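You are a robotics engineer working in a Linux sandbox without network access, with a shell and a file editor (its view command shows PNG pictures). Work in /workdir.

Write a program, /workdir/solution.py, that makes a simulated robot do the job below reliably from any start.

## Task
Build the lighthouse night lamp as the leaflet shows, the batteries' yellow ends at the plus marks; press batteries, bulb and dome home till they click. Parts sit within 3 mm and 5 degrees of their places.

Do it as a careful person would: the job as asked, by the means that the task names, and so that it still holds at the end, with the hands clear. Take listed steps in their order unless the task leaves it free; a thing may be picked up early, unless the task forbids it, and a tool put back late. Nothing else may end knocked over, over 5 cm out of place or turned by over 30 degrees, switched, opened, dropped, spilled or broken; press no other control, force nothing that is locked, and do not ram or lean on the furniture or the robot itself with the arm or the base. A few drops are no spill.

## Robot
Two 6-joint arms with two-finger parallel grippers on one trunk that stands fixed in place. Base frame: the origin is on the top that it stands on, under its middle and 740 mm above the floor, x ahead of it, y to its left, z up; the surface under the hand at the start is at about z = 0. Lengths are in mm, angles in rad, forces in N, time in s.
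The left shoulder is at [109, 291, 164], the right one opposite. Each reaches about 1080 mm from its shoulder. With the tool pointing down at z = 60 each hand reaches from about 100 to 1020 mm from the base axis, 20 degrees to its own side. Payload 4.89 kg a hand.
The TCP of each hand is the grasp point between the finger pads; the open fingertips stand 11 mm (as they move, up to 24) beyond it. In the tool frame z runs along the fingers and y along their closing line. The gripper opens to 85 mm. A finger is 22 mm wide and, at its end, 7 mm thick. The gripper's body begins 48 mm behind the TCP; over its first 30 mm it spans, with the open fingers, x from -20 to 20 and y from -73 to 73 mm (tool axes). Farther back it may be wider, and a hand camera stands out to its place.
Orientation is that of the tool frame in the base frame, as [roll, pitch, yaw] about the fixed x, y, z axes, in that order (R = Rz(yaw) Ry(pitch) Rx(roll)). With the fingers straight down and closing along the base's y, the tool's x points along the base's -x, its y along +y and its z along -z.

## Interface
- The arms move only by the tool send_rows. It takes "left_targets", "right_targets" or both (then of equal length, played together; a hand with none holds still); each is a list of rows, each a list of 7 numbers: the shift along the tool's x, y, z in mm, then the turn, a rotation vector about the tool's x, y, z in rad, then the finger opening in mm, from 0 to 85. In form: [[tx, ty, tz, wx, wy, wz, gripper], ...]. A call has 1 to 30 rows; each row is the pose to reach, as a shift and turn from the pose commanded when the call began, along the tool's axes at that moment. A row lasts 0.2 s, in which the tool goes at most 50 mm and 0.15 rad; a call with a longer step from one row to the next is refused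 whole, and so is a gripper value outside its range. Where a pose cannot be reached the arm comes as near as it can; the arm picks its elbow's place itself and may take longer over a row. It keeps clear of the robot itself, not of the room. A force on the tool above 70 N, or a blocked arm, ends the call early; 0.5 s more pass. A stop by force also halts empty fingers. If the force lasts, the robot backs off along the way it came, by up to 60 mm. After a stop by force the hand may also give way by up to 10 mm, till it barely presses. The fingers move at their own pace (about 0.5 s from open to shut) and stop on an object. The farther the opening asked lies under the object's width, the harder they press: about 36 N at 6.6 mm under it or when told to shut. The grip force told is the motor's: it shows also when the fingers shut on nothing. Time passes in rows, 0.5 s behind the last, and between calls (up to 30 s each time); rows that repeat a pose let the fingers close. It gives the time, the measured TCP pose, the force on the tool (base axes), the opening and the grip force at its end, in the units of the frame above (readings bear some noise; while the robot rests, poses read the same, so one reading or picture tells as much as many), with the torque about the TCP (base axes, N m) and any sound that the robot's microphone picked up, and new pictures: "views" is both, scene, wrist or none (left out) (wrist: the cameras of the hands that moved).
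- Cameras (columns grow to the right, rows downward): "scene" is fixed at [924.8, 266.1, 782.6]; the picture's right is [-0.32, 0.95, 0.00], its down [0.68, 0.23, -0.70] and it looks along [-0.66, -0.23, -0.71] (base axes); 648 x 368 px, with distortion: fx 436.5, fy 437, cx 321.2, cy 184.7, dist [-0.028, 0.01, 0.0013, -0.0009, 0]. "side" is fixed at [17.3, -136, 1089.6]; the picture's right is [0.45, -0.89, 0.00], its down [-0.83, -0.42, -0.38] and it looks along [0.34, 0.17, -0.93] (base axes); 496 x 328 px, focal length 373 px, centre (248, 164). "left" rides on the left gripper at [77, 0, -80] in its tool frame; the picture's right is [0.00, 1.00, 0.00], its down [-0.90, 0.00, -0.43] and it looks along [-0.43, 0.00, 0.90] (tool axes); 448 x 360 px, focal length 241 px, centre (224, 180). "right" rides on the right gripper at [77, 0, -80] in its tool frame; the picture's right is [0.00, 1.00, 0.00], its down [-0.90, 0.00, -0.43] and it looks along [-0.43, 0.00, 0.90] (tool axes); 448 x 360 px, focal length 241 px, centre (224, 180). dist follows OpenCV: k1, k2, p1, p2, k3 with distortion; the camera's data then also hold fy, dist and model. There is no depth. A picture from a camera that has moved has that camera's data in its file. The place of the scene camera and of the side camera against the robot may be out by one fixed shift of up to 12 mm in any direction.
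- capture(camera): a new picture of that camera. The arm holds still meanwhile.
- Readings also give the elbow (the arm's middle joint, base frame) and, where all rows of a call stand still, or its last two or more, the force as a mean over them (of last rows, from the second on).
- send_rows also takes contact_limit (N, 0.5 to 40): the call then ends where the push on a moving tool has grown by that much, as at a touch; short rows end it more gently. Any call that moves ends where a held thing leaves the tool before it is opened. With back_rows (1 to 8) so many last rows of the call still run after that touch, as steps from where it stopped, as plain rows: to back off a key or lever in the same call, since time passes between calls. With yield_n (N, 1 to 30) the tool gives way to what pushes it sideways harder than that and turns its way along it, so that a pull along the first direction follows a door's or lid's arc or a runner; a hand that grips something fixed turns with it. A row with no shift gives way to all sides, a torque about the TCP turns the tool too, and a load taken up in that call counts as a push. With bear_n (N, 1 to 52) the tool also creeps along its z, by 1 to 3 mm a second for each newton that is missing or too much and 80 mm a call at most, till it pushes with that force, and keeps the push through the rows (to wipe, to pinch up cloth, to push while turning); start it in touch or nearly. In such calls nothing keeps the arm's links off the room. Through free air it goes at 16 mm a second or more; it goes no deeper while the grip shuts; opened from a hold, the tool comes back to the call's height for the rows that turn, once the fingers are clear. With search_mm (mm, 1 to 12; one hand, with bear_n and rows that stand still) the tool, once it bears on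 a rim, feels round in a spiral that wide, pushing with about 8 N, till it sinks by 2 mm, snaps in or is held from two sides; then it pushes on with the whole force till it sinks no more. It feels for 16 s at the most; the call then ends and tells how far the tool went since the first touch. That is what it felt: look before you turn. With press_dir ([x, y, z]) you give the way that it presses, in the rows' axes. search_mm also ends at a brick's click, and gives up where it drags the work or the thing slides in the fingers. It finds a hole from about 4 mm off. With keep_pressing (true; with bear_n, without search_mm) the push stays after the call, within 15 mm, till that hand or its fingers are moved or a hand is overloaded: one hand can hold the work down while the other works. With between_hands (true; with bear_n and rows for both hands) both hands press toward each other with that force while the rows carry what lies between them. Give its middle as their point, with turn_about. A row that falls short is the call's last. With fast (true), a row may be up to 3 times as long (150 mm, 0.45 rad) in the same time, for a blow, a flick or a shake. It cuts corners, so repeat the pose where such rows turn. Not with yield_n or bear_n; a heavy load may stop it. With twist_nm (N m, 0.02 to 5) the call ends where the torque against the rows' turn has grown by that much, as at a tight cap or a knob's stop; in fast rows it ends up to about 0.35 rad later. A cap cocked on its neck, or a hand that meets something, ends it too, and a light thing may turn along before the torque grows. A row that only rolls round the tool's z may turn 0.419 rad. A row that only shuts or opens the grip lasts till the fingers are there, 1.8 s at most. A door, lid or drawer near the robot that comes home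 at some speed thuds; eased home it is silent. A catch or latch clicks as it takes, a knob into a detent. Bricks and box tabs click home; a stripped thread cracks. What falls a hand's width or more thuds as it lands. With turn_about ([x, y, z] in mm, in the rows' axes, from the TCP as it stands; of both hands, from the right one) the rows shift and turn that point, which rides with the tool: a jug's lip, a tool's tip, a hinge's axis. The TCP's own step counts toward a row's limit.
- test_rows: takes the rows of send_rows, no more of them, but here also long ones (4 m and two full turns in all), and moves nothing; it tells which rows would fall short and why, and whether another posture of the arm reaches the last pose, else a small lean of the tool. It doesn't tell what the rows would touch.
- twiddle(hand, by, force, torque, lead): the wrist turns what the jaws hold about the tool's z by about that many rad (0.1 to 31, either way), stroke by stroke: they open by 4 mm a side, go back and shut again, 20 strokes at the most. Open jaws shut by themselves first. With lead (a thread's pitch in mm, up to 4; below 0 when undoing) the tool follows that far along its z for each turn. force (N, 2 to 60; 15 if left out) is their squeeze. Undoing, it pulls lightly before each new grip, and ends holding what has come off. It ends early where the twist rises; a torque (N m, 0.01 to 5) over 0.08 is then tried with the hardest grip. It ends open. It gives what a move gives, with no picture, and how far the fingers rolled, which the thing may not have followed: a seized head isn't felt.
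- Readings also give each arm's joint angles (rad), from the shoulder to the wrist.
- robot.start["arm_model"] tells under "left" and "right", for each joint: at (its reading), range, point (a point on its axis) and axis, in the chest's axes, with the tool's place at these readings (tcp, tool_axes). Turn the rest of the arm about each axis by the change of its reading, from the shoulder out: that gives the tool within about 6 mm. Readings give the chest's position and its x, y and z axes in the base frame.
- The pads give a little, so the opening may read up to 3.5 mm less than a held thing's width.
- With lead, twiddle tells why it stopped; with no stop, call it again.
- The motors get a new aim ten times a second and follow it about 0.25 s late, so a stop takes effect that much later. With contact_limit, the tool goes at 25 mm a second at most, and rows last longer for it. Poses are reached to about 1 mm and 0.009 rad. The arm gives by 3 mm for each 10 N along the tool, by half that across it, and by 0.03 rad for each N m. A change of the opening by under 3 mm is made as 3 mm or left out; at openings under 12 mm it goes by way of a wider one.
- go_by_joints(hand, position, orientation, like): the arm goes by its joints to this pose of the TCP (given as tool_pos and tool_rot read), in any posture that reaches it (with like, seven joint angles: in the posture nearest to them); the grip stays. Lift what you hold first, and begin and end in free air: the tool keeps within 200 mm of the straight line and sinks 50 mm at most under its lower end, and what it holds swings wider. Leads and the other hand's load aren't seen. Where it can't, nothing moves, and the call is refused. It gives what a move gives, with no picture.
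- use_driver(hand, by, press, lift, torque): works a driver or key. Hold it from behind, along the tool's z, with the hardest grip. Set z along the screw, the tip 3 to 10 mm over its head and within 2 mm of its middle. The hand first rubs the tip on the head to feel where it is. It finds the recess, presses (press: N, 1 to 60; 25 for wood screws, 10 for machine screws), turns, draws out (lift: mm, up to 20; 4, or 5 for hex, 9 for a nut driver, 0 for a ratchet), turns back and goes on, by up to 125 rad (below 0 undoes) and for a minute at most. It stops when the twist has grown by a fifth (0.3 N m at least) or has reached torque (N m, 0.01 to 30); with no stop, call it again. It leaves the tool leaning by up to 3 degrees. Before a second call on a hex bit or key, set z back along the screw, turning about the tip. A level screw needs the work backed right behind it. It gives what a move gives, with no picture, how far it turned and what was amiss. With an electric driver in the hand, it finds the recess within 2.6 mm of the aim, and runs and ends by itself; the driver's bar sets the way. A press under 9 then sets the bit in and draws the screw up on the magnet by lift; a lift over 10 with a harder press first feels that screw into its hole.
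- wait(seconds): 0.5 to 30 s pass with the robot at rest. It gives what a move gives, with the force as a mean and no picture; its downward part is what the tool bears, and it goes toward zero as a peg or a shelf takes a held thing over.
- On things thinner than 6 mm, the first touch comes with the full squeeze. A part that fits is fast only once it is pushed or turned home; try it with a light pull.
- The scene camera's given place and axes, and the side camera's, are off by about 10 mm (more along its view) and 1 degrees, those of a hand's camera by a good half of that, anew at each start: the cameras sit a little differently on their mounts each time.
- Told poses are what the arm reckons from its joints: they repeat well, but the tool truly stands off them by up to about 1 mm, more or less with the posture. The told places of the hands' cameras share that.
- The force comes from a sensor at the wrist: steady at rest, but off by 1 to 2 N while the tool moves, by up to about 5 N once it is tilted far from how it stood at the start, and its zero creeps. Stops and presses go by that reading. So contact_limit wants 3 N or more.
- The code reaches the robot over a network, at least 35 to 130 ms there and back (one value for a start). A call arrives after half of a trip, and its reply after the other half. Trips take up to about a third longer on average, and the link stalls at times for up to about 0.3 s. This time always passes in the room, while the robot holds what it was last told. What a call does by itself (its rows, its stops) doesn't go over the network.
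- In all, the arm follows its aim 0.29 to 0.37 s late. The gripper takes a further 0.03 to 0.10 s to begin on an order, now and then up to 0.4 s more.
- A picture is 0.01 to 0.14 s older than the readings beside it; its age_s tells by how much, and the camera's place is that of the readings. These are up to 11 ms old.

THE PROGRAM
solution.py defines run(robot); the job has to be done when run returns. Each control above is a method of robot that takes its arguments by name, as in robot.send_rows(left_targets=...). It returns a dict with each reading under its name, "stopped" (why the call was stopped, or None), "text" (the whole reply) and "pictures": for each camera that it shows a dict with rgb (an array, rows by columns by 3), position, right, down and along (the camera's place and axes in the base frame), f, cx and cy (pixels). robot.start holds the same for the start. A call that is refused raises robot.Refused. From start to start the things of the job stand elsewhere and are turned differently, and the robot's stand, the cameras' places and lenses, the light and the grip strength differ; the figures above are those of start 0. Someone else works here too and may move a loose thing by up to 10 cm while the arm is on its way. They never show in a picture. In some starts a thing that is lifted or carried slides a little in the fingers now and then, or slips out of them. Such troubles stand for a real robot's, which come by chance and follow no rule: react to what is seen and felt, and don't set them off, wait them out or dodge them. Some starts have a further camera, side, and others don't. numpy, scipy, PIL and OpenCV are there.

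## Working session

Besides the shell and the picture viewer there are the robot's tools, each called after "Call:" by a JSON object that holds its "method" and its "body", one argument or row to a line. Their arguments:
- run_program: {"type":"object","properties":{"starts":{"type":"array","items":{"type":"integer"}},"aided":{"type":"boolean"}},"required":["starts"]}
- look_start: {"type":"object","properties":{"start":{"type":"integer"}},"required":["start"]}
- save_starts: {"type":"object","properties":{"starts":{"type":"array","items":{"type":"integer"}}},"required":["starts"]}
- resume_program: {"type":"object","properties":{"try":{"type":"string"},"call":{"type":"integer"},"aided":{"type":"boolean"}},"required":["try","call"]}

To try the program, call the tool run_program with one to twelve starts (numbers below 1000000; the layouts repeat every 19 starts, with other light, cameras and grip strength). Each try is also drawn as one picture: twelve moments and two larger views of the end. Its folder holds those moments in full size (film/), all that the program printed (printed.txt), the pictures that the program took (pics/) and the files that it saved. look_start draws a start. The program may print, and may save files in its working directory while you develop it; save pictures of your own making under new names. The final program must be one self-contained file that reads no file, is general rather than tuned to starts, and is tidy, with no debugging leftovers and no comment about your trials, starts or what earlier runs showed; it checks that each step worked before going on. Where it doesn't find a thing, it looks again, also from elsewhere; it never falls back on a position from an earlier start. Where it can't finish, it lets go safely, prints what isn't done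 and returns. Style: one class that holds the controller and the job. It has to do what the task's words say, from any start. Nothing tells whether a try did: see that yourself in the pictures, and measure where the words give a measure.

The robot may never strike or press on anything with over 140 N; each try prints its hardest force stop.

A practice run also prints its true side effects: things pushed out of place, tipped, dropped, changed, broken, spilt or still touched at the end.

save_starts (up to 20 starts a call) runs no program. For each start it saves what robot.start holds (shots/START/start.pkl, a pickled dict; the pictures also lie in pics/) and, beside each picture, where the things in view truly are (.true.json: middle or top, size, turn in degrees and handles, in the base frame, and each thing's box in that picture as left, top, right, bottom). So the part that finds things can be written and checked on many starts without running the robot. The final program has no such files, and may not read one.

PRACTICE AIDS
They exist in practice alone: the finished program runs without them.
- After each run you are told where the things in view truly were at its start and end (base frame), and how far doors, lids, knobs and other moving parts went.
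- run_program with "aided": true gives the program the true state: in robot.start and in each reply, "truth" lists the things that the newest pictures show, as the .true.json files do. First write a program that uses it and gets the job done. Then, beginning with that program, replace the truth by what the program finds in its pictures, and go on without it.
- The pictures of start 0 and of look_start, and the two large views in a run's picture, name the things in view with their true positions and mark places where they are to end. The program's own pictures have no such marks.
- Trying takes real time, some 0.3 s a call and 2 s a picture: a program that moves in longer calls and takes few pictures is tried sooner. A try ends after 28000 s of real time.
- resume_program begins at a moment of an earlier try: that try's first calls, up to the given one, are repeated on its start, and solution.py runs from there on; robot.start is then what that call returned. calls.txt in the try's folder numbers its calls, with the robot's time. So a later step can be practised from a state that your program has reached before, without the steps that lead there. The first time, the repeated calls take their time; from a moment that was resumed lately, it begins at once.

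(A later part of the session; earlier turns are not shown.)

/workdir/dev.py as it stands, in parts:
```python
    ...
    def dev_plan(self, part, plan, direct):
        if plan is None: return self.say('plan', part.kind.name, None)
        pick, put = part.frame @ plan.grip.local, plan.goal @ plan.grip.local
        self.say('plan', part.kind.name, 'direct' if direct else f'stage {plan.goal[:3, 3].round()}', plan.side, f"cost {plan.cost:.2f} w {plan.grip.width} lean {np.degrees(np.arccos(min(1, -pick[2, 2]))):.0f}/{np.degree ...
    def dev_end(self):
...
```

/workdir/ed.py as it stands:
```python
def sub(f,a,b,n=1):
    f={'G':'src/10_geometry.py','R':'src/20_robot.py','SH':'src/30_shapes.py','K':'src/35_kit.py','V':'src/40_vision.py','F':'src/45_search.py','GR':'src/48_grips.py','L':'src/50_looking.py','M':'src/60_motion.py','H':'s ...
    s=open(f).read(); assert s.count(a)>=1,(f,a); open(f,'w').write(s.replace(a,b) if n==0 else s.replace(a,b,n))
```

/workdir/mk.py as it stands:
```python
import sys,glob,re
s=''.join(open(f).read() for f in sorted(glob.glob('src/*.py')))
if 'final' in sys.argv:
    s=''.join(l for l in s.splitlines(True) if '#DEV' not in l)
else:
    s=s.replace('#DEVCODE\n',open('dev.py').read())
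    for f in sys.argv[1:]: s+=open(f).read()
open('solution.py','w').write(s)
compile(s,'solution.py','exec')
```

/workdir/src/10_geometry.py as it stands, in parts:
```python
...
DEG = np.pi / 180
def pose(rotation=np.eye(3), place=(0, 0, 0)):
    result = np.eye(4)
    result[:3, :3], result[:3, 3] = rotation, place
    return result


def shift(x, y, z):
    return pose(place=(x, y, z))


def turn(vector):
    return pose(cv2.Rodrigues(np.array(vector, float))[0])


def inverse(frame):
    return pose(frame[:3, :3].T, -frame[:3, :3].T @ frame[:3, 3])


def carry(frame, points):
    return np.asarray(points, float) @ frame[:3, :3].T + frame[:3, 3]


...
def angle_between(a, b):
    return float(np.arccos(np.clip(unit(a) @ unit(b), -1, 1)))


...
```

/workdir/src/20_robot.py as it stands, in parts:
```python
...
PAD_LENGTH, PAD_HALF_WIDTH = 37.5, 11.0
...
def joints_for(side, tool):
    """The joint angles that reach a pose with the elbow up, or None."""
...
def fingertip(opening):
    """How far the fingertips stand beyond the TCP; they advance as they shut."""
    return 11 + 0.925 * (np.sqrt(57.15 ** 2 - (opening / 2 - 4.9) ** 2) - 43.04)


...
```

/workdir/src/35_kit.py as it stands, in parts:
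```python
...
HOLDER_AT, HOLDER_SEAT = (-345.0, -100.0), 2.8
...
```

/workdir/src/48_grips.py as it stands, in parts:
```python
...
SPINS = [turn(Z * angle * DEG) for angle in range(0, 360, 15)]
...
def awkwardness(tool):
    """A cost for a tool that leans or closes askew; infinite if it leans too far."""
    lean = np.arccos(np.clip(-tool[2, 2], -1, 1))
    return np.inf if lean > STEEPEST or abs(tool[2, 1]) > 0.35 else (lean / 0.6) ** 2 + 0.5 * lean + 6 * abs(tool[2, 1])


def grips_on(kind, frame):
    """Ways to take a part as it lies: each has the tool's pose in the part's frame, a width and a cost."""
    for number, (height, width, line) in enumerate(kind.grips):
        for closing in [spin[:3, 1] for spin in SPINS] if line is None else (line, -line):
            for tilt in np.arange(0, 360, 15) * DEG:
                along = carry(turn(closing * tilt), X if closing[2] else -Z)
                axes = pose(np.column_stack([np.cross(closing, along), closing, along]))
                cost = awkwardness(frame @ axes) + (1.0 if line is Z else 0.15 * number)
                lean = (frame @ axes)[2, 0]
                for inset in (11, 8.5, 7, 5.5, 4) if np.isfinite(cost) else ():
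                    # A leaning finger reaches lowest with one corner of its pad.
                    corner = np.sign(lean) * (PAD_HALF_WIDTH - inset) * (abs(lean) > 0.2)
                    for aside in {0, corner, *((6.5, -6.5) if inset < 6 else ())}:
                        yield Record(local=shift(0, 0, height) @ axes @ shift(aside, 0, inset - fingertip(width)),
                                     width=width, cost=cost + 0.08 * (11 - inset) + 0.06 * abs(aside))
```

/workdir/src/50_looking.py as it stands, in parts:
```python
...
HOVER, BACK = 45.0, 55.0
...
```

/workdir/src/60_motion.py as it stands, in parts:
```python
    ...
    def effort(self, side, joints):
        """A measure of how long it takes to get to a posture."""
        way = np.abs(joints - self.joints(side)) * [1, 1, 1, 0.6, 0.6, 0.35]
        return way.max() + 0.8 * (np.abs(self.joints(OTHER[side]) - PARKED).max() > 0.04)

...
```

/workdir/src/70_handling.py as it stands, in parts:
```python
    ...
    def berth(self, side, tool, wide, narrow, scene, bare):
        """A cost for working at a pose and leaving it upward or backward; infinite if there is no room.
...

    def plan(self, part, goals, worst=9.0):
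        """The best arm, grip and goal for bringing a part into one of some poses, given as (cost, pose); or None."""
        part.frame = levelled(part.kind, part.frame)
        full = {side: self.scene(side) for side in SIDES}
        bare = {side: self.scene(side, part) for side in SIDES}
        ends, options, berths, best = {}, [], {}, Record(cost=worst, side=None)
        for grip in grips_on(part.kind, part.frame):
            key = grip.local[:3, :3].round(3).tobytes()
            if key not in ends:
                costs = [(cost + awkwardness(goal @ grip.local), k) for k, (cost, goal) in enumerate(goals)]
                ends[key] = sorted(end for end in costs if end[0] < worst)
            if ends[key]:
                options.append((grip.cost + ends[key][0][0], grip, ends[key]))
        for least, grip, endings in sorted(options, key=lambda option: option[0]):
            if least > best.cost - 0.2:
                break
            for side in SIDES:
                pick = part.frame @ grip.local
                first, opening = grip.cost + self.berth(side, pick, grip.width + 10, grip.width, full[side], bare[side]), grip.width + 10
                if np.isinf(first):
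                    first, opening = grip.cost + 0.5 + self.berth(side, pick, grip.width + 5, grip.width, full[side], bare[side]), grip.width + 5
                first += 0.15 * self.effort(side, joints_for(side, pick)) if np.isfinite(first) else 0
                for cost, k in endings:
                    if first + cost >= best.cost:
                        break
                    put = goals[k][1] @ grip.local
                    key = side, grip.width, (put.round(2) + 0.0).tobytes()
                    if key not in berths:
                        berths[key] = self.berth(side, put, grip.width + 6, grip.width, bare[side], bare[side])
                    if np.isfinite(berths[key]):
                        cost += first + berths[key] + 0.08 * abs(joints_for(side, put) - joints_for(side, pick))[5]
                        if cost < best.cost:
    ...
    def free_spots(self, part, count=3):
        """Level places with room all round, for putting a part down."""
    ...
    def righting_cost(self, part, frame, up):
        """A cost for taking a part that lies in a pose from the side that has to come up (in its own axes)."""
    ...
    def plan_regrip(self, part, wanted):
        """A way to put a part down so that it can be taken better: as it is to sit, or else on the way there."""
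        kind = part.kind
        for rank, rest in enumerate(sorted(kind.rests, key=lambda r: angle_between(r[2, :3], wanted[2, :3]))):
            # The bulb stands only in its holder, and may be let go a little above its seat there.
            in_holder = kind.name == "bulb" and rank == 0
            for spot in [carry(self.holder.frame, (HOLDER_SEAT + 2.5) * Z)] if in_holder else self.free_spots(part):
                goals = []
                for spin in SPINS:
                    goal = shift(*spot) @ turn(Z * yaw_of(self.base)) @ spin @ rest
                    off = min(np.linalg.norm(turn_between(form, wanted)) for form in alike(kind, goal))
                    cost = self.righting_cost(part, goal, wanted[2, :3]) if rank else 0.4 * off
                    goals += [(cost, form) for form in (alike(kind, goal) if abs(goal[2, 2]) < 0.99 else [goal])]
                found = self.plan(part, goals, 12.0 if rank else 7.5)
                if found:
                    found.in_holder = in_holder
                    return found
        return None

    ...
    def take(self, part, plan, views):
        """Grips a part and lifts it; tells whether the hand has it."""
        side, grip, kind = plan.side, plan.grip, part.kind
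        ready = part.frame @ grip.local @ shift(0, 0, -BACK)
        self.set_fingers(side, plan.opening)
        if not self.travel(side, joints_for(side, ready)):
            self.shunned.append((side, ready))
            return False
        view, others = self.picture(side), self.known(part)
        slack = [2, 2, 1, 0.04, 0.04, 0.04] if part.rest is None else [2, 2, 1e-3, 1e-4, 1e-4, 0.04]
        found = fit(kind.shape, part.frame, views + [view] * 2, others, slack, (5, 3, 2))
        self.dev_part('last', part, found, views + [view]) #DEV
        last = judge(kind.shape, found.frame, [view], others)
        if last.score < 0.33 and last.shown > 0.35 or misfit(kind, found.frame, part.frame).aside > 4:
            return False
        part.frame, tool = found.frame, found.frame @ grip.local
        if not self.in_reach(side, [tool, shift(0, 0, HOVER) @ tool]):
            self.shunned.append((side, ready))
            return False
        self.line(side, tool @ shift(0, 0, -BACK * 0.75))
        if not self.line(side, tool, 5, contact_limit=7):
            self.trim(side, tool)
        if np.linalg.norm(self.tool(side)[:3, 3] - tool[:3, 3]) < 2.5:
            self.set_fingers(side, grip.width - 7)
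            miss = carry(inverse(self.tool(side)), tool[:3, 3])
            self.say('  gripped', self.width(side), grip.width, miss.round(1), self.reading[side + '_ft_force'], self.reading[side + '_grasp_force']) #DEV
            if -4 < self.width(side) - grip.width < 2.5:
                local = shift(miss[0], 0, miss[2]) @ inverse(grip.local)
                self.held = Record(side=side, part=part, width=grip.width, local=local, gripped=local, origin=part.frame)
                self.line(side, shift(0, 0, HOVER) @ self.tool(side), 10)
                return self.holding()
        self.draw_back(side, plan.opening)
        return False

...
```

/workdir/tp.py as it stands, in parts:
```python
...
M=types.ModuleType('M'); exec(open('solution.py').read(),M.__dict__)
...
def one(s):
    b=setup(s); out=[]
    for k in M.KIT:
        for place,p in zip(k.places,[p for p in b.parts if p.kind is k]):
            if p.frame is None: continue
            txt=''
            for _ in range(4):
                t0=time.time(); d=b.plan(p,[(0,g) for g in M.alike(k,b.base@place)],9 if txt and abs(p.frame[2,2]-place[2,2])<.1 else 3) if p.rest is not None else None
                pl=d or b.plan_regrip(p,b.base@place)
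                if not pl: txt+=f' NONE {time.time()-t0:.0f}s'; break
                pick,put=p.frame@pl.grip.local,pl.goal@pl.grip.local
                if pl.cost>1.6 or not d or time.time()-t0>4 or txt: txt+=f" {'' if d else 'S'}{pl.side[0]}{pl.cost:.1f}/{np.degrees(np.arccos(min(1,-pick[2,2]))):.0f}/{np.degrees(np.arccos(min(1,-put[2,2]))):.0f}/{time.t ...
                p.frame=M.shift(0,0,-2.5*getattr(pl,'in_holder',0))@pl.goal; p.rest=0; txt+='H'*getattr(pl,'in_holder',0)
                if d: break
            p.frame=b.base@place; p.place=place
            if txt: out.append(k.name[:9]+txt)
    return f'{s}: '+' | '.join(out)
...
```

```bash
cd /workdir && export OMP_NUM_THREADS=1 OPENBLAS_NUM_THREADS=1 && python3 - <<'E'
from ed import sub
s=open('src/48_grips.py').read()
s=s[:s.index('def grips_on')]+'''def grips_on(kind, frame, skews):
    """Ways to take a part as it lies, each with the tool's pose in the part's frame (local) and a cost.

    With a skew the fingers come down turned by that angle, and their closing turns the part square to them.
    """
    for number, (height, width, line) in enumerate(kind.grips if skews == (0,) else kind.grips[:1]):
        for closing in [spin[:3, 1] for spin in SPINS] if line is None else (line, -line):
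            for tilt in np.arange(0, 360, 15) * DEG:
                along = carry(turn(closing * tilt), X if closing[2] else -Z)
                axes = pose(np.column_stack([np.cross(closing, along), closing, along]))
                cost = awkwardness(frame @ axes) + (1.0 if line is Z else 0.15 * number)
                lean = (frame @ axes)[2, 0]
                for inset, skew in itertools.product((11, 8.5, 7, 5.5, 4), skews) if np.isfinite(cost) else ():
                    # A leaning finger reaches lowest with one corner of its pad.
                    corner = np.sign(lean) * (PAD_HALF_WIDTH - inset) * (abs(lean) > 0.2)
                    span = width * np.cos(skew) + min(kind.size[2], 2 * PAD_HALF_WIDTH + width) * abs(np.sin(skew))
                    for aside in {0, corner, *((6.5, -6.5) if inset < 6 else ())}:
                        yield Record(local=shift(0, 0, height) @ axes @ shift(aside, 0, inset - fingertip(width)), width=width,
                                     span=span, skew=skew, cost=cost + 0.08 * (11 - inset) + 0.06 * abs(aside) + abs(skew))


def grip_pose(kind, frame, grip):
    """Where the tool has to be for a grip on a part."""
    middle = carry(frame, kind.centre)
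    return shift(*middle) @ turn(Z * grip.skew) @ shift(*-middle) @ frame @ grip.local
'''
open('src/48_grips.py','w').write(s)
sub('H','def plan(self, part, goals, worst=9.0):','def plan(self, part, goals, worst=9.0, skews=(0,)):')
sub('H','grips_on(part.kind, part.frame)','grips_on(part.kind, part.frame, skews)')
sub('H','''                pick = part.frame @ grip.local
                first, opening = grip.cost + self.berth(side, pick, grip.width + 10, grip.width, full[side], bare[side]), grip.width + 10
                if np.isinf(first):
                    first, opening = grip.cost + 0.5 + self.berth(side, pick, grip.width + 5, grip.width, full[side], bare[side]), grip.width + 5
                first += 0.15 * self.effort(side, joints_for(side, pick)) if np.isfinite(first) else 0
                for cost, k in endings:
''','''                pick = grip_pose(part.kind, part.frame, grip)
                for opening, tightness in ((grip.span + 10, 0), (grip.span + 5, 0.5)):
                    first = grip.cost + tightness + self.berth(side, pick, opening, grip.width, full[side], bare[side])
                    if np.isfinite(first):
                        first += 0.15 * self.effort(side, joints_for(side, pick))
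                        break
                for cost, k in endings:
''')
sub('H','''        for rank, rest in enumerate(sorted(kind.rests, key=lambda r: angle_between(r[2, :3], wanted[2, :3]))):
''','''        rests = sorted(kind.rests, key=lambda rest: angle_between(rest[2, :3], wanted[2, :3]))
        tries = [(rank, rest, (0,)) for rank, rest in enumerate(rests)]
        if kind.size[2] > 1.5 * kind.size[0] and abs(part.frame[2, 2]) < 0.75:
            tries += [(rank, rest, (-0.35, 0.35, -0.7, 0.7)) for rank, rest, _ in tries if abs(rest[2, 2]) < 0.1]
        for rank, rest, skews in tries:
''')
sub('H','found = self.plan(part, goals, 12.0 if rank else 7.5)','found = self.plan(part, goals, 7.5 if skews == (0,) else 14.0, skews)')
sub('H','ready = part.frame @ grip.local @ shift(0, 0, -BACK)','ready = grip_pose(kind, part.frame, grip) @ shift(0, 0, -BACK)')
sub('H','part.frame, tool = found.frame, found.frame @ grip.local','part.frame, tool = found.frame, grip_pose(kind, found.frame, grip)')
sub('H','if -4 < self.width(side) - grip.width < 2.5:','if grip.width - 4 < self.width(side) < grip.span + 2.5:')
sub('H','width=grip.width, local=local, gripped=local, origin=part.frame)','width=self.width(side), local=local, gripped=local,\n                                   origin=tool @ inverse(grip.local))')
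sub('H','''            for spot in [carry(self.holder.frame, (HOLDER_SEAT + 2.5) * Z)] if in_holder else self.free_spots(part):
''','''            for spot in [carry(self.holder.frame, (HOLDER_SEAT + 2.5) * Z)] if in_holder else self.free_spots(part, 2):
''')
sub('tp.py',"pick,put=p.frame@pl.grip.local","pick,put=M.grip_pose(k,p.frame,pl.grip)")
sub('tp.py','''/{time.time()-t0:.0f}s"''','''/{time.time()-t0:.0f}s{'K' if pl.grip.skew else ''}{'E' if pl.grip.width in(25,50,56) else ''}"''')
sub('D','''f"cost {plan.cost:.2f} w {plan.grip.width}''','''f"cost {plan.cost:.2f} w {plan.grip.width}/{plan.opening:.0f} skew {plan.grip.skew}''')
E
python3 mk.py && time python3 tp.py
```

```text
0: battery l2.0/0/0/1s | second wi Sl0.9/15/0/0s r0.4/0/0/1s | gallery Sr0.9/19/0/1s l0.4/0/0/1s | bulb Sr3.7/15/0/16sE Sl6.3/45/45/6sH r0.7/0/0/3s | dome l1.6/15/15/5s
1: tree Sl5.8/30/60/2s r0.2/0/0/0s | second na Sl0.7/16/0/1s r0.4/0/0/1s | bulb Sl6.6/60/30/2sH r0.7/0/0/3s | dome Sl3.2/8/30/2s l0.8/0/0/2s
2: gallery Sr0.9/18/0/1s r0.5/0/0/1s | bulb Sr2.3/0/0/12s Sr6.1/45/45/6sH r0.7/0/0/2s | dome l1.8/15/15/5s
3: battery Sl1.0/0/0/1s l0.9/0/0/0s | bulb Sr2.3/0/0/5s Sr6.3/45/45/7sH r0.7/0/0/3s | dome Sl4.9/15/30/3s l0.8/0/0/2s
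4: second wi Sr0.8/14/0/0s r0.4/0/0/1s | gallery Sr0.9/19/0/1s l0.4/0/0/1s | bulb Sl7.2/60/30/3sH r0.7/0/0/2s | dome l2.0/15/15/5s
5: battery Sl0.9/0/0/1s l1.0/0/0/0s | battery l1.8/0/0/1s | gallery Sr1.0/19/0/1s l0.4/0/0/1s | tube Sr2.8/16/30/2s r0.5/0/0/2s
6: battery Sl3.1/0/15/5sE r1.1/0/0/0s | roof Sr1.1/11/0/0s l0.2/0/0/0s | bulb Sr2.8/7/30/3s Sr6.1/45/45/6sH r0.7/0/0/3s | tube r1.2/0/0/6s | dome Sl5.2/19/45/4s l0.8/0/0/2s
7: battery Sl0.9/0/0/1s l1.0/0/0/0s | battery Sl2.1/0/0/3sE l1.1/0/0/0s | bulb Sl6.3/45/45/4sH r0.7/0/0/2s | dome Sr4.8/44/15/3s l0.8/0/0/2s
8: bulb Sr6.8/45/45/5sH r0.7/0/0/2s | dome l1.7/15/15/3s
9: second na Sl0.6/14/0/1s r0.4/0/0/1s | bulb Sl6.4/45/45/4sH r0.7/0/0/3s | dome Sl3.0/21/30/4s l0.8/0/0/2s
10: tree Sr3.1/19/0/3s Sl5.3/45/45/1s l0.1/0/0/0s | bulb Sr1.5/0/0/11s Sr6.1/45/45/5sH r0.7/0/0/2s | dome l1.8/15/15/5s
11: second wi Sl1.2/2/15/1s r0.4/0/0/0s | bulb Sr3.6/8/30/4s Sr6.1/45/45/5sH r0.7/0/0/3s | tube NONE 12s
12: second wi Sr1.0/1/15/1s r0.4/0/0/0s | bulb Sr6.2/45/45/5sH r0.7/0/0/3s | tube Sr2.9/16/30/3s r0.5/0/0/2s
13: battery Sl2.6/0/0/4sE l0.9/0/0/0s | bulb Sl6.4/45/45/5sH r0.7/0/0/3s
14: battery Sl2.5/15/15/5s l1.1/0/0/0s | second wi Sl1.2/1/15/1s r0.4/0/0/0s | bulb Sr6.0/30/30/30sK Sl6.4/45/45/2sH r0.7/0/0/3s
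15: roof Sr1.5/12/0/0s l0.2/0/0/0s | bulb Sr3.5/15/0/10sE Sl6.3/45/45/6sH r0.7/0/0/3s | dome l1.6/15/15/4s
16: battery l1.7/0/0/1s | tree Sr1.9/0/0/4s Sr5.2/45/45/1s r0.1/0/0/0s | bulb Sr5.9/6/30/28sK Sl6.4/45/45/2sH r0.7/0/0/3s | dome l1.6/15/15/4s
17: bulb Sr6.2/45/45/5sH r0.7/0/0/2s | dome l1.6/15/15/6s
18: battery Sl3.0/15/0/4sE l1.0/0/0/0s | roof Sr1.6/15/0/0s l0.2/0/0/0s | tree Sl5.2/45/45/1s l0.1/0/0/0s | gallery Sr1.0/22/0/1s l0.4/0/0/1s | bulb Sl6.3/45/45/6sH r0.7/0/0/2s
real	4m29.514s
user	8m42.405s
sys	0m0.213s
```

```bash
cd /workdir && python3 - <<'E'
from ed import sub
sub('H','7.5 if skews == (0,) else 14.0, skews)','14.0 if any(skews) else 10.5 if rank else 7.5, skews)')
sub('H','''        direct = self.plan(part, forms, 3.0) if part.rest is not None else None
''','''        if kind.name == "tube" and abs(part.frame[2, 2]) < 0.5:
            ends = part.frame, part.frame @ shift(0, 0, kind.size[2]) @ turn(Y * np.pi)
            part.frame = min(ends, key=lambda frame: self.righting_cost(part, frame, Z))
        direct = self.plan(part, forms, 3.0) if part.rest is not None else None
''')
E
python3 mk.py
```

```text
(no output)
```

Call:
{"method": "run_program", "body": {
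  "starts": [19,20,21,30,33,35],
  "aided": true
}}

```text
start 19: the program crashed; ended at 1100 s after 665 calls; force stops 0; side effects: none; picture: runs/014_start19/film.png
truly, at the start (base frame, mm): keeper house middle [419.0, -185.0, 29.0], turned 54.0 degrees; house roof middle [395.0, -300.0, 32.0], turned -90.0 degrees; widest tower ring middle [390.0, 188.0, 27.0], turned 89.0 degrees; second widest tower ring middle [483.0, 390.0, 24.0], turned 159.0 degrees; second narrowest tower ring middle [442.0, 295.0, 27.0], turned 36.0 degrees; narrowest tower ring middle [320.0, 210.0, 27.0], turned -90.0 degrees; lantern gallery middle [485.0, -305.0, 17.0], turned 107.0 degrees; lantern tube middle [87.0, 281.0, 16.0], turned -94.0 degrees; poplar tree middle [151.0, -119.0, 28.0], turned 50.0 degrees; poplar tree middle [149.0, 166.0, 28.0], turned -81.0 degrees; lamp battery middle [160.0, -56.0, 7.0], turned 162.0 degrees; lamp battery middle [130.0, -160.0, 7.0], turned 2.0 degrees; lantern bulb middle [183.0, 390.0, 7.0], turned -90.0 degrees; lantern dome middle [125.0, -302.0, 16.0], turned 68.0 degrees; lighthouse leaflet middle [600.0, 20.0, 133.0], turned -90.0 degrees; lighthouse island base middle [335.0, 20.0, 26.0], turned -90.0 degrees
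truly, at the end (base frame, mm): keeper house middle [351.0, -20.0, 49.0], turned -90.0 degrees; house roof middle [351.0, -19.0, 86.0], turned -90.0 degrees; widest tower ring middle [349.0, 84.0, 47.0], turned 71.0 degrees; second widest tower ring middle [349.0, 84.0, 77.0], turned 90.0 degrees; second narrowest tower ring middle [349.0, 84.0, 107.0], turned 9.0 degrees; narrowest tower ring middle [350.0, 84.0, 137.0], turned -90.0 degrees; lantern gallery middle [350.0, 84.0, 160.0], turned 135.0 degrees; lantern tube middle [350.0, 83.0, 177.0], turned -116.0 degrees; poplar tree middle [283.0, -71.0, 57.0], turned 64.0 degrees; poplar tree middle [282.0, 42.0, 57.0], turned -89.0 degrees; lamp battery middle [367.0, -20.0, 40.0], turned -90.0 degrees; lamp battery middle [336.0, -20.0, 40.0], turned -90.0 degrees; lantern bulb middle [350.0, 84.0, 174.0], turned 39.0 degrees; lantern dome middle [350.0, 83.0, 205.0], turned 117.0 degrees
clock 1100 cpu 194 calls 624 views 147
Traceback (most recent call last):
  File "solution.py", line 1779, in run
    builder.build()
    ~~~~~~~~~~~~~^^
  File "solution.py", line 1708, in build
    self.mount(kind, place)
    ~~~~~~~~~~^^^^^^^^^^^^^
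  File "solution.py", line 1691, in mount
    views = self.locate(part)
  File "solution.py", line 1118, in locate
    self.seek(part, middle)
    ~~~~~~~~~^^^^^^^^^^^^^^
  File "solution.py", line 1088, in seek
    raise RuntimeError(f"the {part.kind.name} is nowhere to be seen")
RuntimeError: the dome is nowhere to be seen

start 20: the program crashed; ended at 2590 s after 1817 calls; force stops 0; side effects: none; picture: runs/014_start20/film.png
truly, at the start (base frame, mm): keeper house middle [431.0, -190.0, 29.0], turned 44.0 degrees; house roof middle [400.0, -364.0, 32.0], turned -95.0 degrees; widest tower ring middle [415.0, 215.0, 27.0], turned -90.0 degrees; second widest tower ring middle [422.0, 393.0, 27.0], turned -160.0 degrees; second narrowest tower ring middle [487.0, 294.0, 24.0], turned -77.0 degrees; narrowest tower ring middle [320.0, 210.0, 27.0], turned -90.0 degrees; lantern gallery middle [295.0, -365.0, 20.0], turned 93.0 degrees; lantern tube middle [235.0, 310.0, 25.0], turned -90.0 degrees; poplar tree middle [167.0, 247.0, 12.0], turned -91.0 degrees; poplar tree middle [138.0, 131.0, 28.0], turned -165.0 degrees; lamp battery middle [156.0, -103.0, 7.0], turned -43.0 degrees; lamp battery middle [151.0, -157.0, 7.0], turned -21.0 degrees; lantern bulb middle [230.0, 405.0, 16.0], turned 68.0 degrees; lantern dome middle [181.0, -358.0, 20.0], turned -52.0 degrees; lighthouse leaflet middle [597.0, 33.0, 133.0], turned -91.0 degrees; lighthouse island base middle [335.0, 20.0, 26.0], turned -90.0 degrees
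truly, at the end (base frame, mm): keeper house middle [351.0, -21.0, 49.0], turned -90.0 degrees; house roof middle [351.0, -21.0, 86.0], turned -90.0 degrees; widest tower ring middle [349.0, 84.0, 47.0], turned -95.0 degrees; second widest tower ring middle [349.0, 84.0, 77.0], turned -179.0 degrees; second narrowest tower ring middle [349.0, 84.0, 107.0], turned -90.0 degrees; narrowest tower ring middle [349.0, 84.0, 137.0], turned -96.0 degrees; lantern gallery middle [349.0, 84.0, 160.0], turned 118.0 degrees; lantern tube middle [242.0, 294.0, 25.0], turned -78.0 degrees; poplar tree middle [283.0, -71.0, 57.0], turned -135.0 degrees; poplar tree middle [282.0, 42.0, 57.0], turned 169.0 degrees; lamp battery middle [367.0, -20.0, 40.0], turned -90.0 degrees; lamp battery middle [336.0, -20.0, 40.0], turned -90.0 degrees; lantern bulb middle [223.0, 343.0, 16.0], turned -25.0 degrees; lantern dome middle [180.0, -358.0, 20.0], turned -53.0 degrees; lighthouse island base middle [335.0, 20.0, 26.0], turned -90.0 degrees; lighthouse kit board middle [335.0, 20.0, 10.0], turned -90.0 degrees
clock 2590 cpu 127 calls 1764 views 206
Traceback (most recent call last):
  File "solution.py", line 1779, in run
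    builder.build()
    ~~~~~~~~~~~~~^^
  File "solution.py", line 1708, in build
    self.mount(kind, place)
    ~~~~~~~~~~^^^^^^^^^^^^^
  File "solution.py", line 1702, in mount
    raise RuntimeError(f"the {kind.name} cannot be put in its place")
RuntimeError: the bulb cannot be put in its place

start 21: the program crashed; ended at 1438 s after 892 calls; force stops 0; side effects: none; picture: runs/014_start21/film.png
truly, at the start (base frame, mm): keeper house middle [395.0, -280.0, 29.0], turned -90.0 degrees; house roof middle [395.0, -400.0, 32.0], turned -90.0 degrees; widest tower ring middle [415.0, 115.0, 27.0], turned -90.0 degrees; second widest tower ring middle [291.0, 309.0, 27.0], turned -92.0 degrees; second narrowest tower ring middle [437.0, 219.0, 27.0], turned 3.0 degrees; narrowest tower ring middle [320.0, 110.0, 27.0], turned -90.0 degrees; lantern gallery middle [486.0, -430.0, 17.0], turned -54.0 degrees; lantern tube middle [114.0, 269.0, 16.0], turned -50.0 degrees; poplar tree middle [131.0, 138.0, 28.0], turned -7.0 degrees; poplar tree middle [161.0, -80.0, 28.0], turned -8.0 degrees; lamp battery middle [166.0, -213.0, 7.0], turned -173.0 degrees; lamp battery middle [142.0, -294.0, 7.0], turned -88.0 degrees; lantern bulb middle [205.0, 330.0, 7.0], turned -32.0 degrees; lantern dome middle [197.0, -465.0, 25.0], turned 35.0 degrees; lighthouse leaflet middle [591.0, -70.0, 133.0], turned -89.0 degrees
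truly, at the end (base frame, mm): keeper house middle [351.0, -120.0, 49.0], turned 90.0 degrees; house roof middle [351.0, -120.0, 86.0], turned -90.0 degrees; widest tower ring middle [350.0, -16.0, 47.0], turned -115.0 degrees; second widest tower ring middle [350.0, -16.0, 77.0], turned -90.0 degrees; second narrowest tower ring middle [350.0, -16.0, 107.0], turned -8.0 degrees; narrowest tower ring middle [350.0, -15.0, 137.0], turned -91.0 degrees; lantern gallery middle [350.0, -15.0, 160.0], turned 8.0 degrees; lantern tube middle [114.0, 269.0, 16.0], turned -50.0 degrees; poplar tree middle [283.0, -171.0, 57.0], turned -16.0 degrees; poplar tree middle [283.0, -58.0, 57.0], turned 2.0 degrees; lantern bulb middle [350.0, -15.0, 175.0], turned -177.0 degrees; lantern dome middle [197.0, -465.0, 25.0], turned 35.0 degrees; lighthouse island base middle [335.0, -80.0, 26.0], turned -90.0 degrees; lighthouse kit board middle [335.0, -80.0, 10.0], turned -90.0 degrees; lighthouse leaflet middle [591.0, -70.0, 133.0], turned -89.0 degrees
clock 1438 cpu 76 calls 856 views 166
Traceback (most recent call last):
  File "solution.py", line 1779, in run
    builder.build()
    ~~~~~~~~~~~~~^^
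  File "solution.py", line 1708, in build
    self.mount(kind, place)
    ~~~~~~~~~~^^^^^^^^^^^^^
  File "solution.py", line 1702, in mount
    raise RuntimeError(f"the {kind.name} cannot be put in its place")
RuntimeError: the bulb cannot be put in its place

start 30: the program crashed; ended at 1311 s after 751 calls; force stops 0; side effects: none; picture: runs/014_start30/film.png
truly, at the start (base frame, mm): keeper house middle [406.0, -199.0, 29.0], turned -46.0 degrees; house roof middle [469.0, -365.0, 32.0], turned -77.0 degrees; widest tower ring middle [415.0, 215.0, 27.0], turned -90.0 degrees; second widest tower ring middle [477.0, 390.0, 25.0], turned 146.0 degrees; second narrowest tower ring middle [415.0, 310.0, 27.0], turned -90.0 degrees; narrowest tower ring middle [320.0, 210.0, 27.0], turned -90.0 degrees; lantern gallery middle [305.0, -305.0, 20.0], turned -90.0 degrees; lantern tube middle [166.0, 392.0, 16.0], turned 88.0 degrees; poplar tree middle [264.0, 409.0, 37.0], turned -48.0 degrees; poplar tree middle [155.0, -27.0, 28.0], turned -86.0 degrees; lamp battery middle [153.0, -202.0, 7.0], turned 94.0 degrees; lamp battery middle [158.0, -120.0, 7.0], turned 119.0 degrees; lantern bulb middle [186.0, 285.0, 11.0], turned -161.0 degrees; lantern dome middle [142.0, -282.0, 16.0], turned 101.0 degrees; lighthouse leaflet middle [597.0, 15.0, 133.0], turned -89.0 degrees
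truly, at the end (base frame, mm): keeper house middle [351.0, -20.0, 49.0], turned -90.0 degrees; house roof middle [351.0, -20.0, 86.0], turned -90.0 degrees; widest tower ring middle [349.0, 84.0, 47.0], turned -102.0 degrees; second widest tower ring middle [349.0, 85.0, 77.0], turned 180.0 degrees; second narrowest tower ring middle [349.0, 85.0, 107.0], turned -103.0 degrees; narrowest tower ring middle [350.0, 85.0, 137.0], turned -90.0 degrees; lantern gallery middle [349.0, 85.0, 160.0], turned -46.0 degrees; lantern tube middle [349.0, 85.0, 177.0], turned 177.0 degrees; poplar tree middle [283.0, -71.0, 57.0], turned -83.0 degrees; poplar tree middle [282.0, 42.0, 57.0], turned -68.0 degrees; lamp battery middle [336.0, -20.0, 40.0], turned -90.0 degrees; lamp battery middle [367.0, -20.0, 40.0], turned -90.0 degrees; lantern dome middle [349.0, 85.0, 204.0], turned 143.0 degrees
clock 1311 cpu 182 calls 700 views 159
Traceback (most recent call last):
  File "solution.py", line 1779, in run
    builder.build()
    ~~~~~~~~~~~~~^^
  File "solution.py", line 1708, in build
    self.mount(kind, place)
    ~~~~~~~~~~^^^^^^^^^^^^^
  File "solution.py", line 1691, in mount
    views = self.locate(part)
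  File "solution.py", line 1118, in locate
    self.seek(part, middle)
    ~~~~~~~~~^^^^^^^^^^^^^^
  File "solution.py", line 1088, in seek
    raise RuntimeError(f"the {part.kind.name} is nowhere to be seen")
RuntimeError: the dome is nowhere to be seen

start 33: the program crashed; ended at 1528 s after 874 calls; force stops 0; side effects: none; picture: runs/014_start33/film.png
truly, at the start (base frame, mm): keeper house middle [395.0, -180.0, 29.0], turned -90.0 degrees; house roof middle [472.0, -344.0, 32.0], turned -172.0 degrees; widest tower ring middle [425.0, 237.0, 27.0], turned -104.0 degrees; second widest tower ring middle [484.0, 389.0, 24.0], turned 25.0 degrees; second narrowest tower ring middle [390.0, 332.0, 27.0], turned 96.0 degrees; narrowest tower ring middle [320.0, 210.0, 27.0], turned -90.0 degrees; lantern gallery middle [305.0, -305.0, 20.0], turned -90.0 degrees; lantern tube middle [235.0, 310.0, 25.0], turned -90.0 degrees; poplar tree middle [145.0, -71.0, 28.0], turned -70.0 degrees; poplar tree middle [126.0, 235.0, 28.0], turned -85.0 degrees; lamp battery middle [166.0, -122.0, 7.0], turned -158.0 degrees; lamp battery middle [149.0, 9.0, 7.0], turned 14.0 degrees; lantern bulb middle [200.0, 424.0, 7.0], turned 77.0 degrees; lantern dome middle [133.0, -281.0, 16.0], turned 160.0 degrees; lighthouse leaflet middle [594.0, 9.0, 133.0], turned -89.0 degrees; lighthouse island base middle [335.0, 20.0, 26.0], turned -90.0 degrees
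truly, at the end (base frame, mm): keeper house middle [351.0, -20.0, 49.0], turned -90.0 degrees; house roof middle [351.0, -20.0, 86.0], turned -90.0 degrees; widest tower ring middle [349.0, 84.0, 47.0], turned -107.0 degrees; second widest tower ring middle [350.0, 85.0, 77.0], turned 90.0 degrees; second narrowest tower ring middle [349.0, 85.0, 107.0], turned 78.0 degrees; narrowest tower ring middle [349.0, 85.0, 137.0], turned -89.0 degrees; lantern gallery middle [349.0, 85.0, 160.0], turned -44.0 degrees; lantern tube middle [235.0, 310.0, 25.0], turned -90.0 degrees; poplar tree middle [282.0, 42.0, 57.0], turned -52.0 degrees; poplar tree middle [283.0, -71.0, 57.0], turned -113.0 degrees; lamp battery middle [367.0, -20.0, 40.0], turned -90.0 degrees; lamp battery middle [336.0, -20.0, 40.0], turned -90.0 degrees; lantern bulb middle [349.0, 85.0, 175.0], turned -77.0 degrees; lantern dome middle [133.0, -281.0, 16.0], turned 160.0 degrees; lighthouse island base middle [335.0, 20.0, 26.0], turned -90.0 degrees; lighthouse kit board middle [335.0, 20.0, 10.0], turned -90.0 degrees
clock 1528 cpu 109 calls 819 views 166
Traceback (most recent call last):
  File "solution.py", line 1779, in run
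    builder.build()
    ~~~~~~~~~~~~~^^
  File "solution.py", line 1708, in build
    self.mount(kind, place)
    ~~~~~~~~~~^^^^^^^^^^^^^
  File "solution.py", line 1702, in mount
    raise RuntimeError(f"the {kind.name} cannot be put in its place")
RuntimeError: the bulb cannot be put in its place

start 35: the program crashed; ended at 1493 s after 905 calls; force stops 0; side effects: none; picture: runs/014_start35/film.png
truly, at the start (base frame, mm): keeper house middle [419.0, -188.0, 29.0], turned 10.0 degrees; house roof middle [446.0, -275.0, 32.0], turned 176.0 degrees; widest tower ring middle [405.0, 202.0, 27.0], turned -163.0 degrees; second widest tower ring middle [433.0, 386.0, 27.0], turned -115.0 degrees; second narrowest tower ring middle [401.0, 283.0, 27.0], turned -22.0 degrees; narrowest tower ring middle [320.0, 210.0, 27.0], turned -90.0 degrees; lantern gallery middle [305.0, -305.0, 20.0], turned -90.0 degrees; lantern tube middle [117.0, 283.0, 16.0], turned -92.0 degrees; poplar tree middle [82.0, 180.0, 28.0], turned 105.0 degrees; poplar tree middle [153.0, 307.0, 12.0], turned 145.0 degrees; lamp battery middle [172.0, -110.0, 7.0], turned 102.0 degrees; lamp battery middle [164.0, -209.0, 7.0], turned 165.0 degrees; lantern bulb middle [186.0, 401.0, 9.0], turned -151.0 degrees; lantern dome middle [120.0, -300.0, 16.0], turned 52.0 degrees; lighthouse leaflet middle [592.0, 24.0, 133.0], turned -89.0 degrees; lighthouse island base middle [335.0, 20.0, 26.0], turned -90.0 degrees
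truly, at the end (base frame, mm): keeper house middle [352.0, -21.0, 49.0], turned 90.0 degrees; house roof middle [351.0, -21.0, 86.0], turned -90.0 degrees; widest tower ring middle [350.0, 84.0, 47.0], turned 179.0 degrees; second widest tower ring middle [350.0, 84.0, 77.0], turned -90.0 degrees; second narrowest tower ring middle [351.0, 84.0, 107.0], turned -36.0 degrees; narrowest tower ring middle [351.0, 84.0, 137.0], turned -92.0 degrees; lantern gallery middle [351.0, 84.0, 160.0], turned -40.0 degrees; lantern tube middle [351.0, 84.0, 177.0], turned -120.0 degrees; poplar tree middle [283.0, 42.0, 57.0], turned 84.0 degrees; poplar tree middle [283.0, -71.0, 57.0], turned 99.0 degrees; lamp battery middle [367.0, -20.0, 40.0], turned -90.0 degrees; lamp battery middle [336.0, -20.0, 40.0], turned -90.0 degrees; lantern bulb middle [351.0, 84.0, 174.0], turned 79.0 degrees; lantern dome middle [351.0, 84.0, 204.0], turned 161.0 degrees
clock 1493 cpu 223 calls 844 views 175
Traceback (most recent call last):
  File "solution.py", line 1779, in run
    builder.build()
    ~~~~~~~~~~~~~^^
  File "solution.py", line 1708, in build
    self.mount(kind, place)
    ~~~~~~~~~~^^^^^^^^^^^^^
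  File "solution.py", line 1691, in mount
    views = self.locate(part)
  File "solution.py", line 1118, in locate
    self.seek(part, middle)
    ~~~~~~~~~^^^^^^^^^^^^^^
  File "solution.py", line 1088, in seek
    raise RuntimeError(f"the {part.kind.name} is nowhere to be seen")
RuntimeError: the dome is nowhere to be seen
```

```bash
cd /workdir; sed -n '/PLACED gallery/,$p' runs/014_start19/dev.txt | cut -c1-200 | sed 's/T\[/\[/; s/ \+/ /g' | head -90
```

```text
690s v94 PLACED gallery [349.0, 84.0, 160.0] err[ 0.2 0.4 -0.5] tilt 0 yaw 135.0
709s v96 refit bulb sc 0.76 sh 2.0 rest 1 [182.9 389.1 7.2] d [-0.7 0. -0.6] tilt 90.0 yaw -89.5 [183.0, 390.0, 7.0] err[-0.2 0.1 0.2] tilt 90 yaw -90.0
709s v96 plan bulb stage [309. 372. 16.] right cost 3.86 w 25/35 skew 0 lean 15/0 [20.6 1.2 12.4]
739s v97 last bulb sc 0.66 sh 4.0 rest - [183.2 389.1 7.2] d [ 0.3 -0. -0. ] tilt 90.0 yaw 91.5 [183.0, 390.0, 7.0] err[0.1 0.1 0.2] tilt 90 yaw -90.0
746s v97 gripped 25.2 25 [-0.7 0.8 0.4] [-0.5, -0.2, 1.1] 38.5
750s v98 hold sc 0.81 [0.8 0.1 0.8] [-0. 0.1 0. ] sh 0.91 w 25.2 [316.0, 362.0, 61.0] err[-0.6 -1.1 0.3] tilt 90 yaw -152.0
756s v98 felt -1.07 [-1.0, 0.0, 0.7] stopped in row 14 []
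767s v100 refit bulb sc 0.86 sh 2.0 rest 1 [317.3 360.1 16.2] d [1.2 0.1 1.1] tilt 90.0 yaw -60.3 [316.0, 361.0, 16.0] err[ 0.8 -0. 0.2] tilt 90 yaw -151.0
767s v100 plan bulb stage [235. 365. 14.] left cost 6.53 w 14/24 skew 0 lean 45/45 [18.7 0. 23.6]
788s v101 last bulb sc 0.75 sh 4.0 rest - [317.1 360. 16.2] d [-0.1 -0.1 -0. ] tilt 90.0 yaw 119.9 [316.0, 361.0, 16.0] err[ 0.6 -0.1 0.2] tilt 90 yaw -151.0
795s v101 gripped 13.6 14 [-0.6 -0.2 -0.1] [-0.4, -1.9, 1.8] 37.6
802s v102 hold sc 0.73 [ 0.1 -0.1 0.1] [0. 0.1 0. ] sh 0.76 w 13.6 alt sc 0.77 [ 0.4 -0.1 0.8] [ 0. -7.7 0. ] [235.0, 365.0, 68.0] err[0.4 0.1 0.8] tilt 1 yaw 59.0
802s v102 aim sc 0.56 sh 0.35 [-0.21 -0.41 -0.01] -0.0
805s v103 hold sc 0.74 [ 0.2 -0.1 0.1] [0. 0.1 0. ] sh 0.76 w 13.6 alt sc 0.78 [-4.9 -0.1 7.5] [-0. 7.1 -0. ] [235.0, 365.0, 37.0] err[-0.1 0.2 1.3] tilt 1 yaw 58.0
805s v103 aim sc 0.71 sh 0.48 [-0.17 -0.79 -0.01] -0.0
812s v103 felt 2.07 [-0.4, -0.2, 1.5] stopped in row 12 []
812s v103 in at (0, 0) [234.9 364.4 11.8]
826s v105 refit bulb sc 0.81 sh 2.0 rest 0 [234.7 364.5 25.3] d [-0.1 -0.3 -2. ] tilt 0.0 yaw -0.3 [235.0, 365.0, 24.0] err[-0.3 -0.5 0.3] tilt 0 yaw 57.0
826s v105 plan bulb direct right cost 0.81 w 14/24 skew 0 lean 0/0 [ 0. 0. 34.5]
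842s v106 last bulb sc 0.79 sh 4.0 rest - [234.8 364.8 25.3] d [0.1 0.3 0. ] tilt 0.0 yaw -0.4 [235.0, 365.0, 24.0] err[-0.2 -0.2 0.3] tilt 0 yaw 57.0
849s v106 gripped 14.0 14 [0.3 0.6 0.3] [-0.5, -0.6, 0.5] 31.0
854s v107 hold sc 0.66 [ 0.1 -0.1 0.1] [0. 0.1 0. ] sh 0.56 w 14.0 alt sc 0.73 [ 0.2 -0. -0.6] [ 0.1 6.5 -0. ] [350.0, 85.0, 219.0] err[-0.2 -0.3 0.1] tilt 3 yaw 42.0
854s v107 aim sc 0.77 sh 0.87 [ 0.24 0.46 -0.23] -0.0
857s v108 hold sc 0.73 [-0. 0. 0.1] [0.1 0.1 0. ] sh 0.58 w 14.0 alt sc 0.78 [ 0.4 0. -0.7] [0.1 4.9 0. ] [350.0, 85.0, 187.0] err[-0.1 -0.1 0.2] tilt 2 yaw 42.0
857s v108 aim sc 0.75 sh 1.44 [ 0.36 0.43 -0.36] -0.0
864s v108 felt 2.69 [-0.2, -0.3, 0.9] stopped in row 14 []
864s v108 in at (0, 0) [350.2 84.5 160.1]
866s v108 pressed 12 [350.8 85. 197. ] [-1.5, -1.1, 12.6] 14.0 []
868s v108 STOP/SOUND right {'bear_n': 22, 'press_dir': [-0.003999989333341867, 0.00040734314017457963, 0.9999919170457827]} ['heard: snap']
868s v108 pressed 22 [350.8 84.9 194.7] [-1.1, -1.6, 19.2] 14.0 ['heard: snap']
874s v109 built bulb sc 0.70 sh 1.0 rest - [350.7 84.6 173.7] d [0.4 0.1 0. ] tilt 0.3 yaw -90.1 [350.0, 84.0, 174.0] err[ 0.6 0.6 -1.3] tilt 0 yaw 40.0
874s v109 PLACED bulb [350.0, 84.0, 174.0] err[ 0.2 0.5 -1. ] tilt 0 yaw 40.0
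885s v111 refit tube sc 0.77 sh 2.0 rest 0 [ 87.7 281.7 16. ] d [-0. 1.1 0. ] tilt 0.0 yaw -7.5 [87.0, 281.0, 16.0] err[0.7 0.7 0. ] tilt 0 yaw -94.0
885s v111 plan tube direct right cost 0.99 w 33/43 skew 0 lean 0/0 [-1.7 -6.3 36.5]
891s v112 last tube sc 0.76 sh 4.0 rest - [ 87.6 281.7 15.9] d [-0.1 -0. -0. ] tilt 0.0 yaw -7.7 [87.0, 281.0, 16.0] err[ 0.6 0.7 -0. ] tilt 0 yaw -94.0
898s v112 gripped 32.8 33 [ 0.3 0.1 -0.5] [-0.6, 0.0, 0.2] 33.9
905s v113 hold sc 0.59 [0.2 0.1 0.1] [-0.1 -0. 0. ] sh 0.82 w 32.8 [349.0, 83.0, 222.0] err[ 0.5 0.2 -0.1] tilt 0 yaw -116.0
905s v113 aim sc 0.60 sh 0.95 [ 0.79 0.41 -0.19] -0.0
908s v114 hold sc 0.67 [0.3 0.1 0.1] [-0.2 -0.1 -0. ] sh 0.82 w 32.8 [350.0, 84.0, 191.0] err[ 0.6 0.5 -0.3] tilt 1 yaw -116.0
908s v114 aim sc 0.56 sh 1.65 [ 0.81 0.53 -0.33] -0.0
914s v114 felt 4.87 [-0.3, -0.1, 0.7] stopped in row 10 []
918s v114 felt 0.47 [0.3, 0.2, 1.0] stopped in row 12 []
918s v114 in at (1, 0) [350. 83.9 160.7]
922s v115 built tube sc 0.83 sh 0.9 rest - [350.2 83.6 176.8] d [ 0.3 -0.3 0.2] tilt 0.5 yaw -90.3 [350.0, 84.0, 177.0] err[ 0.2 -0.4 -0.2] tilt 0 yaw -116.0
922s v115 PLACED tube [350.0, 84.0, 177.0] err[-0. -0.1 -0. ] tilt 0 yaw -116.0
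938s v117 refit dome sc 0.85 sh 2.0 rest 0 [ 124.9 -301.7 12. ] d [ 0.4 -0.1 0. ] tilt 0.0 yaw -3.4 [125.0, -302.0, 16.0] err[-0.1 0.3 0. ] tilt 0 yaw 68.0
938s v117 plan dome direct left cost 1.50 w 39/49 skew 0 lean 15/15 [ 4.1 2.4 27.7]
945s v118 last dome sc 0.88 sh 4.0 rest - [ 124.9 -301.8 12. ] d [-0. -0. -0.] tilt 0.0 yaw -3.6 [125.0, -302.0, 16.0] err[-0.1 0.2 0. ] tilt 0 yaw 68.0
953s v118 gripped 38.8 39 [-0.4 0.2 0.8] [-1.0, -0.5, 0.7] 34.4
958s v119 hold sc 0.85 [-0.2 -0.2 -0.1] [-0. 0.2 0. ] sh 0.95 w 38.8 [348.0, 85.0, 247.0] err[0.2 0.7 0.3] tilt 0 yaw 116.0
958s v119 aim sc 0.66 sh 0.96 [-0.7 -0.31 -0.27] -0.0
961s v120 hold sc 0.78 [-0.3 -0.2 -0.2] [-0.1 0.1 0. ] sh 0.93 w 38.8 alt sc 0.83 [-1. -0.3 0.5] [-0.1 3.9 0. ] [349.0, 84.0, 218.0] err[ 0.3 -0.1 -0.4] tilt 0 yaw 117.0
961s v120 aim sc 0.65 sh 1.76 [-0.64 -0.59 -0.42] 0.0
966s v120 felt 1.82 [-0.8, -0.1, 1.2] stopped in row 15 []
966s v120 in at (0, 0) [349.2 83.5 187.8]
968s v120 pressed 12 [351.6 88.4 217. ] [-2.6, 1.0, 11.3] 38.8 []
970s v120 pressed 22 [351.5 88.6 216.7] [-3.7, 1.3, 20.9] 38.8 []
983s v122 refit dome sc 0.75 sh 0.4 rest 0 [341.9 92. 41. ] d [ -7.3 8.5 -158.8] tilt 0.0 yaw -0.2 [350.0, 83.0, 205.0] err[ -8.1 9. -160. ] tilt 0 yaw 117.0
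983s v122 plan dome None
```

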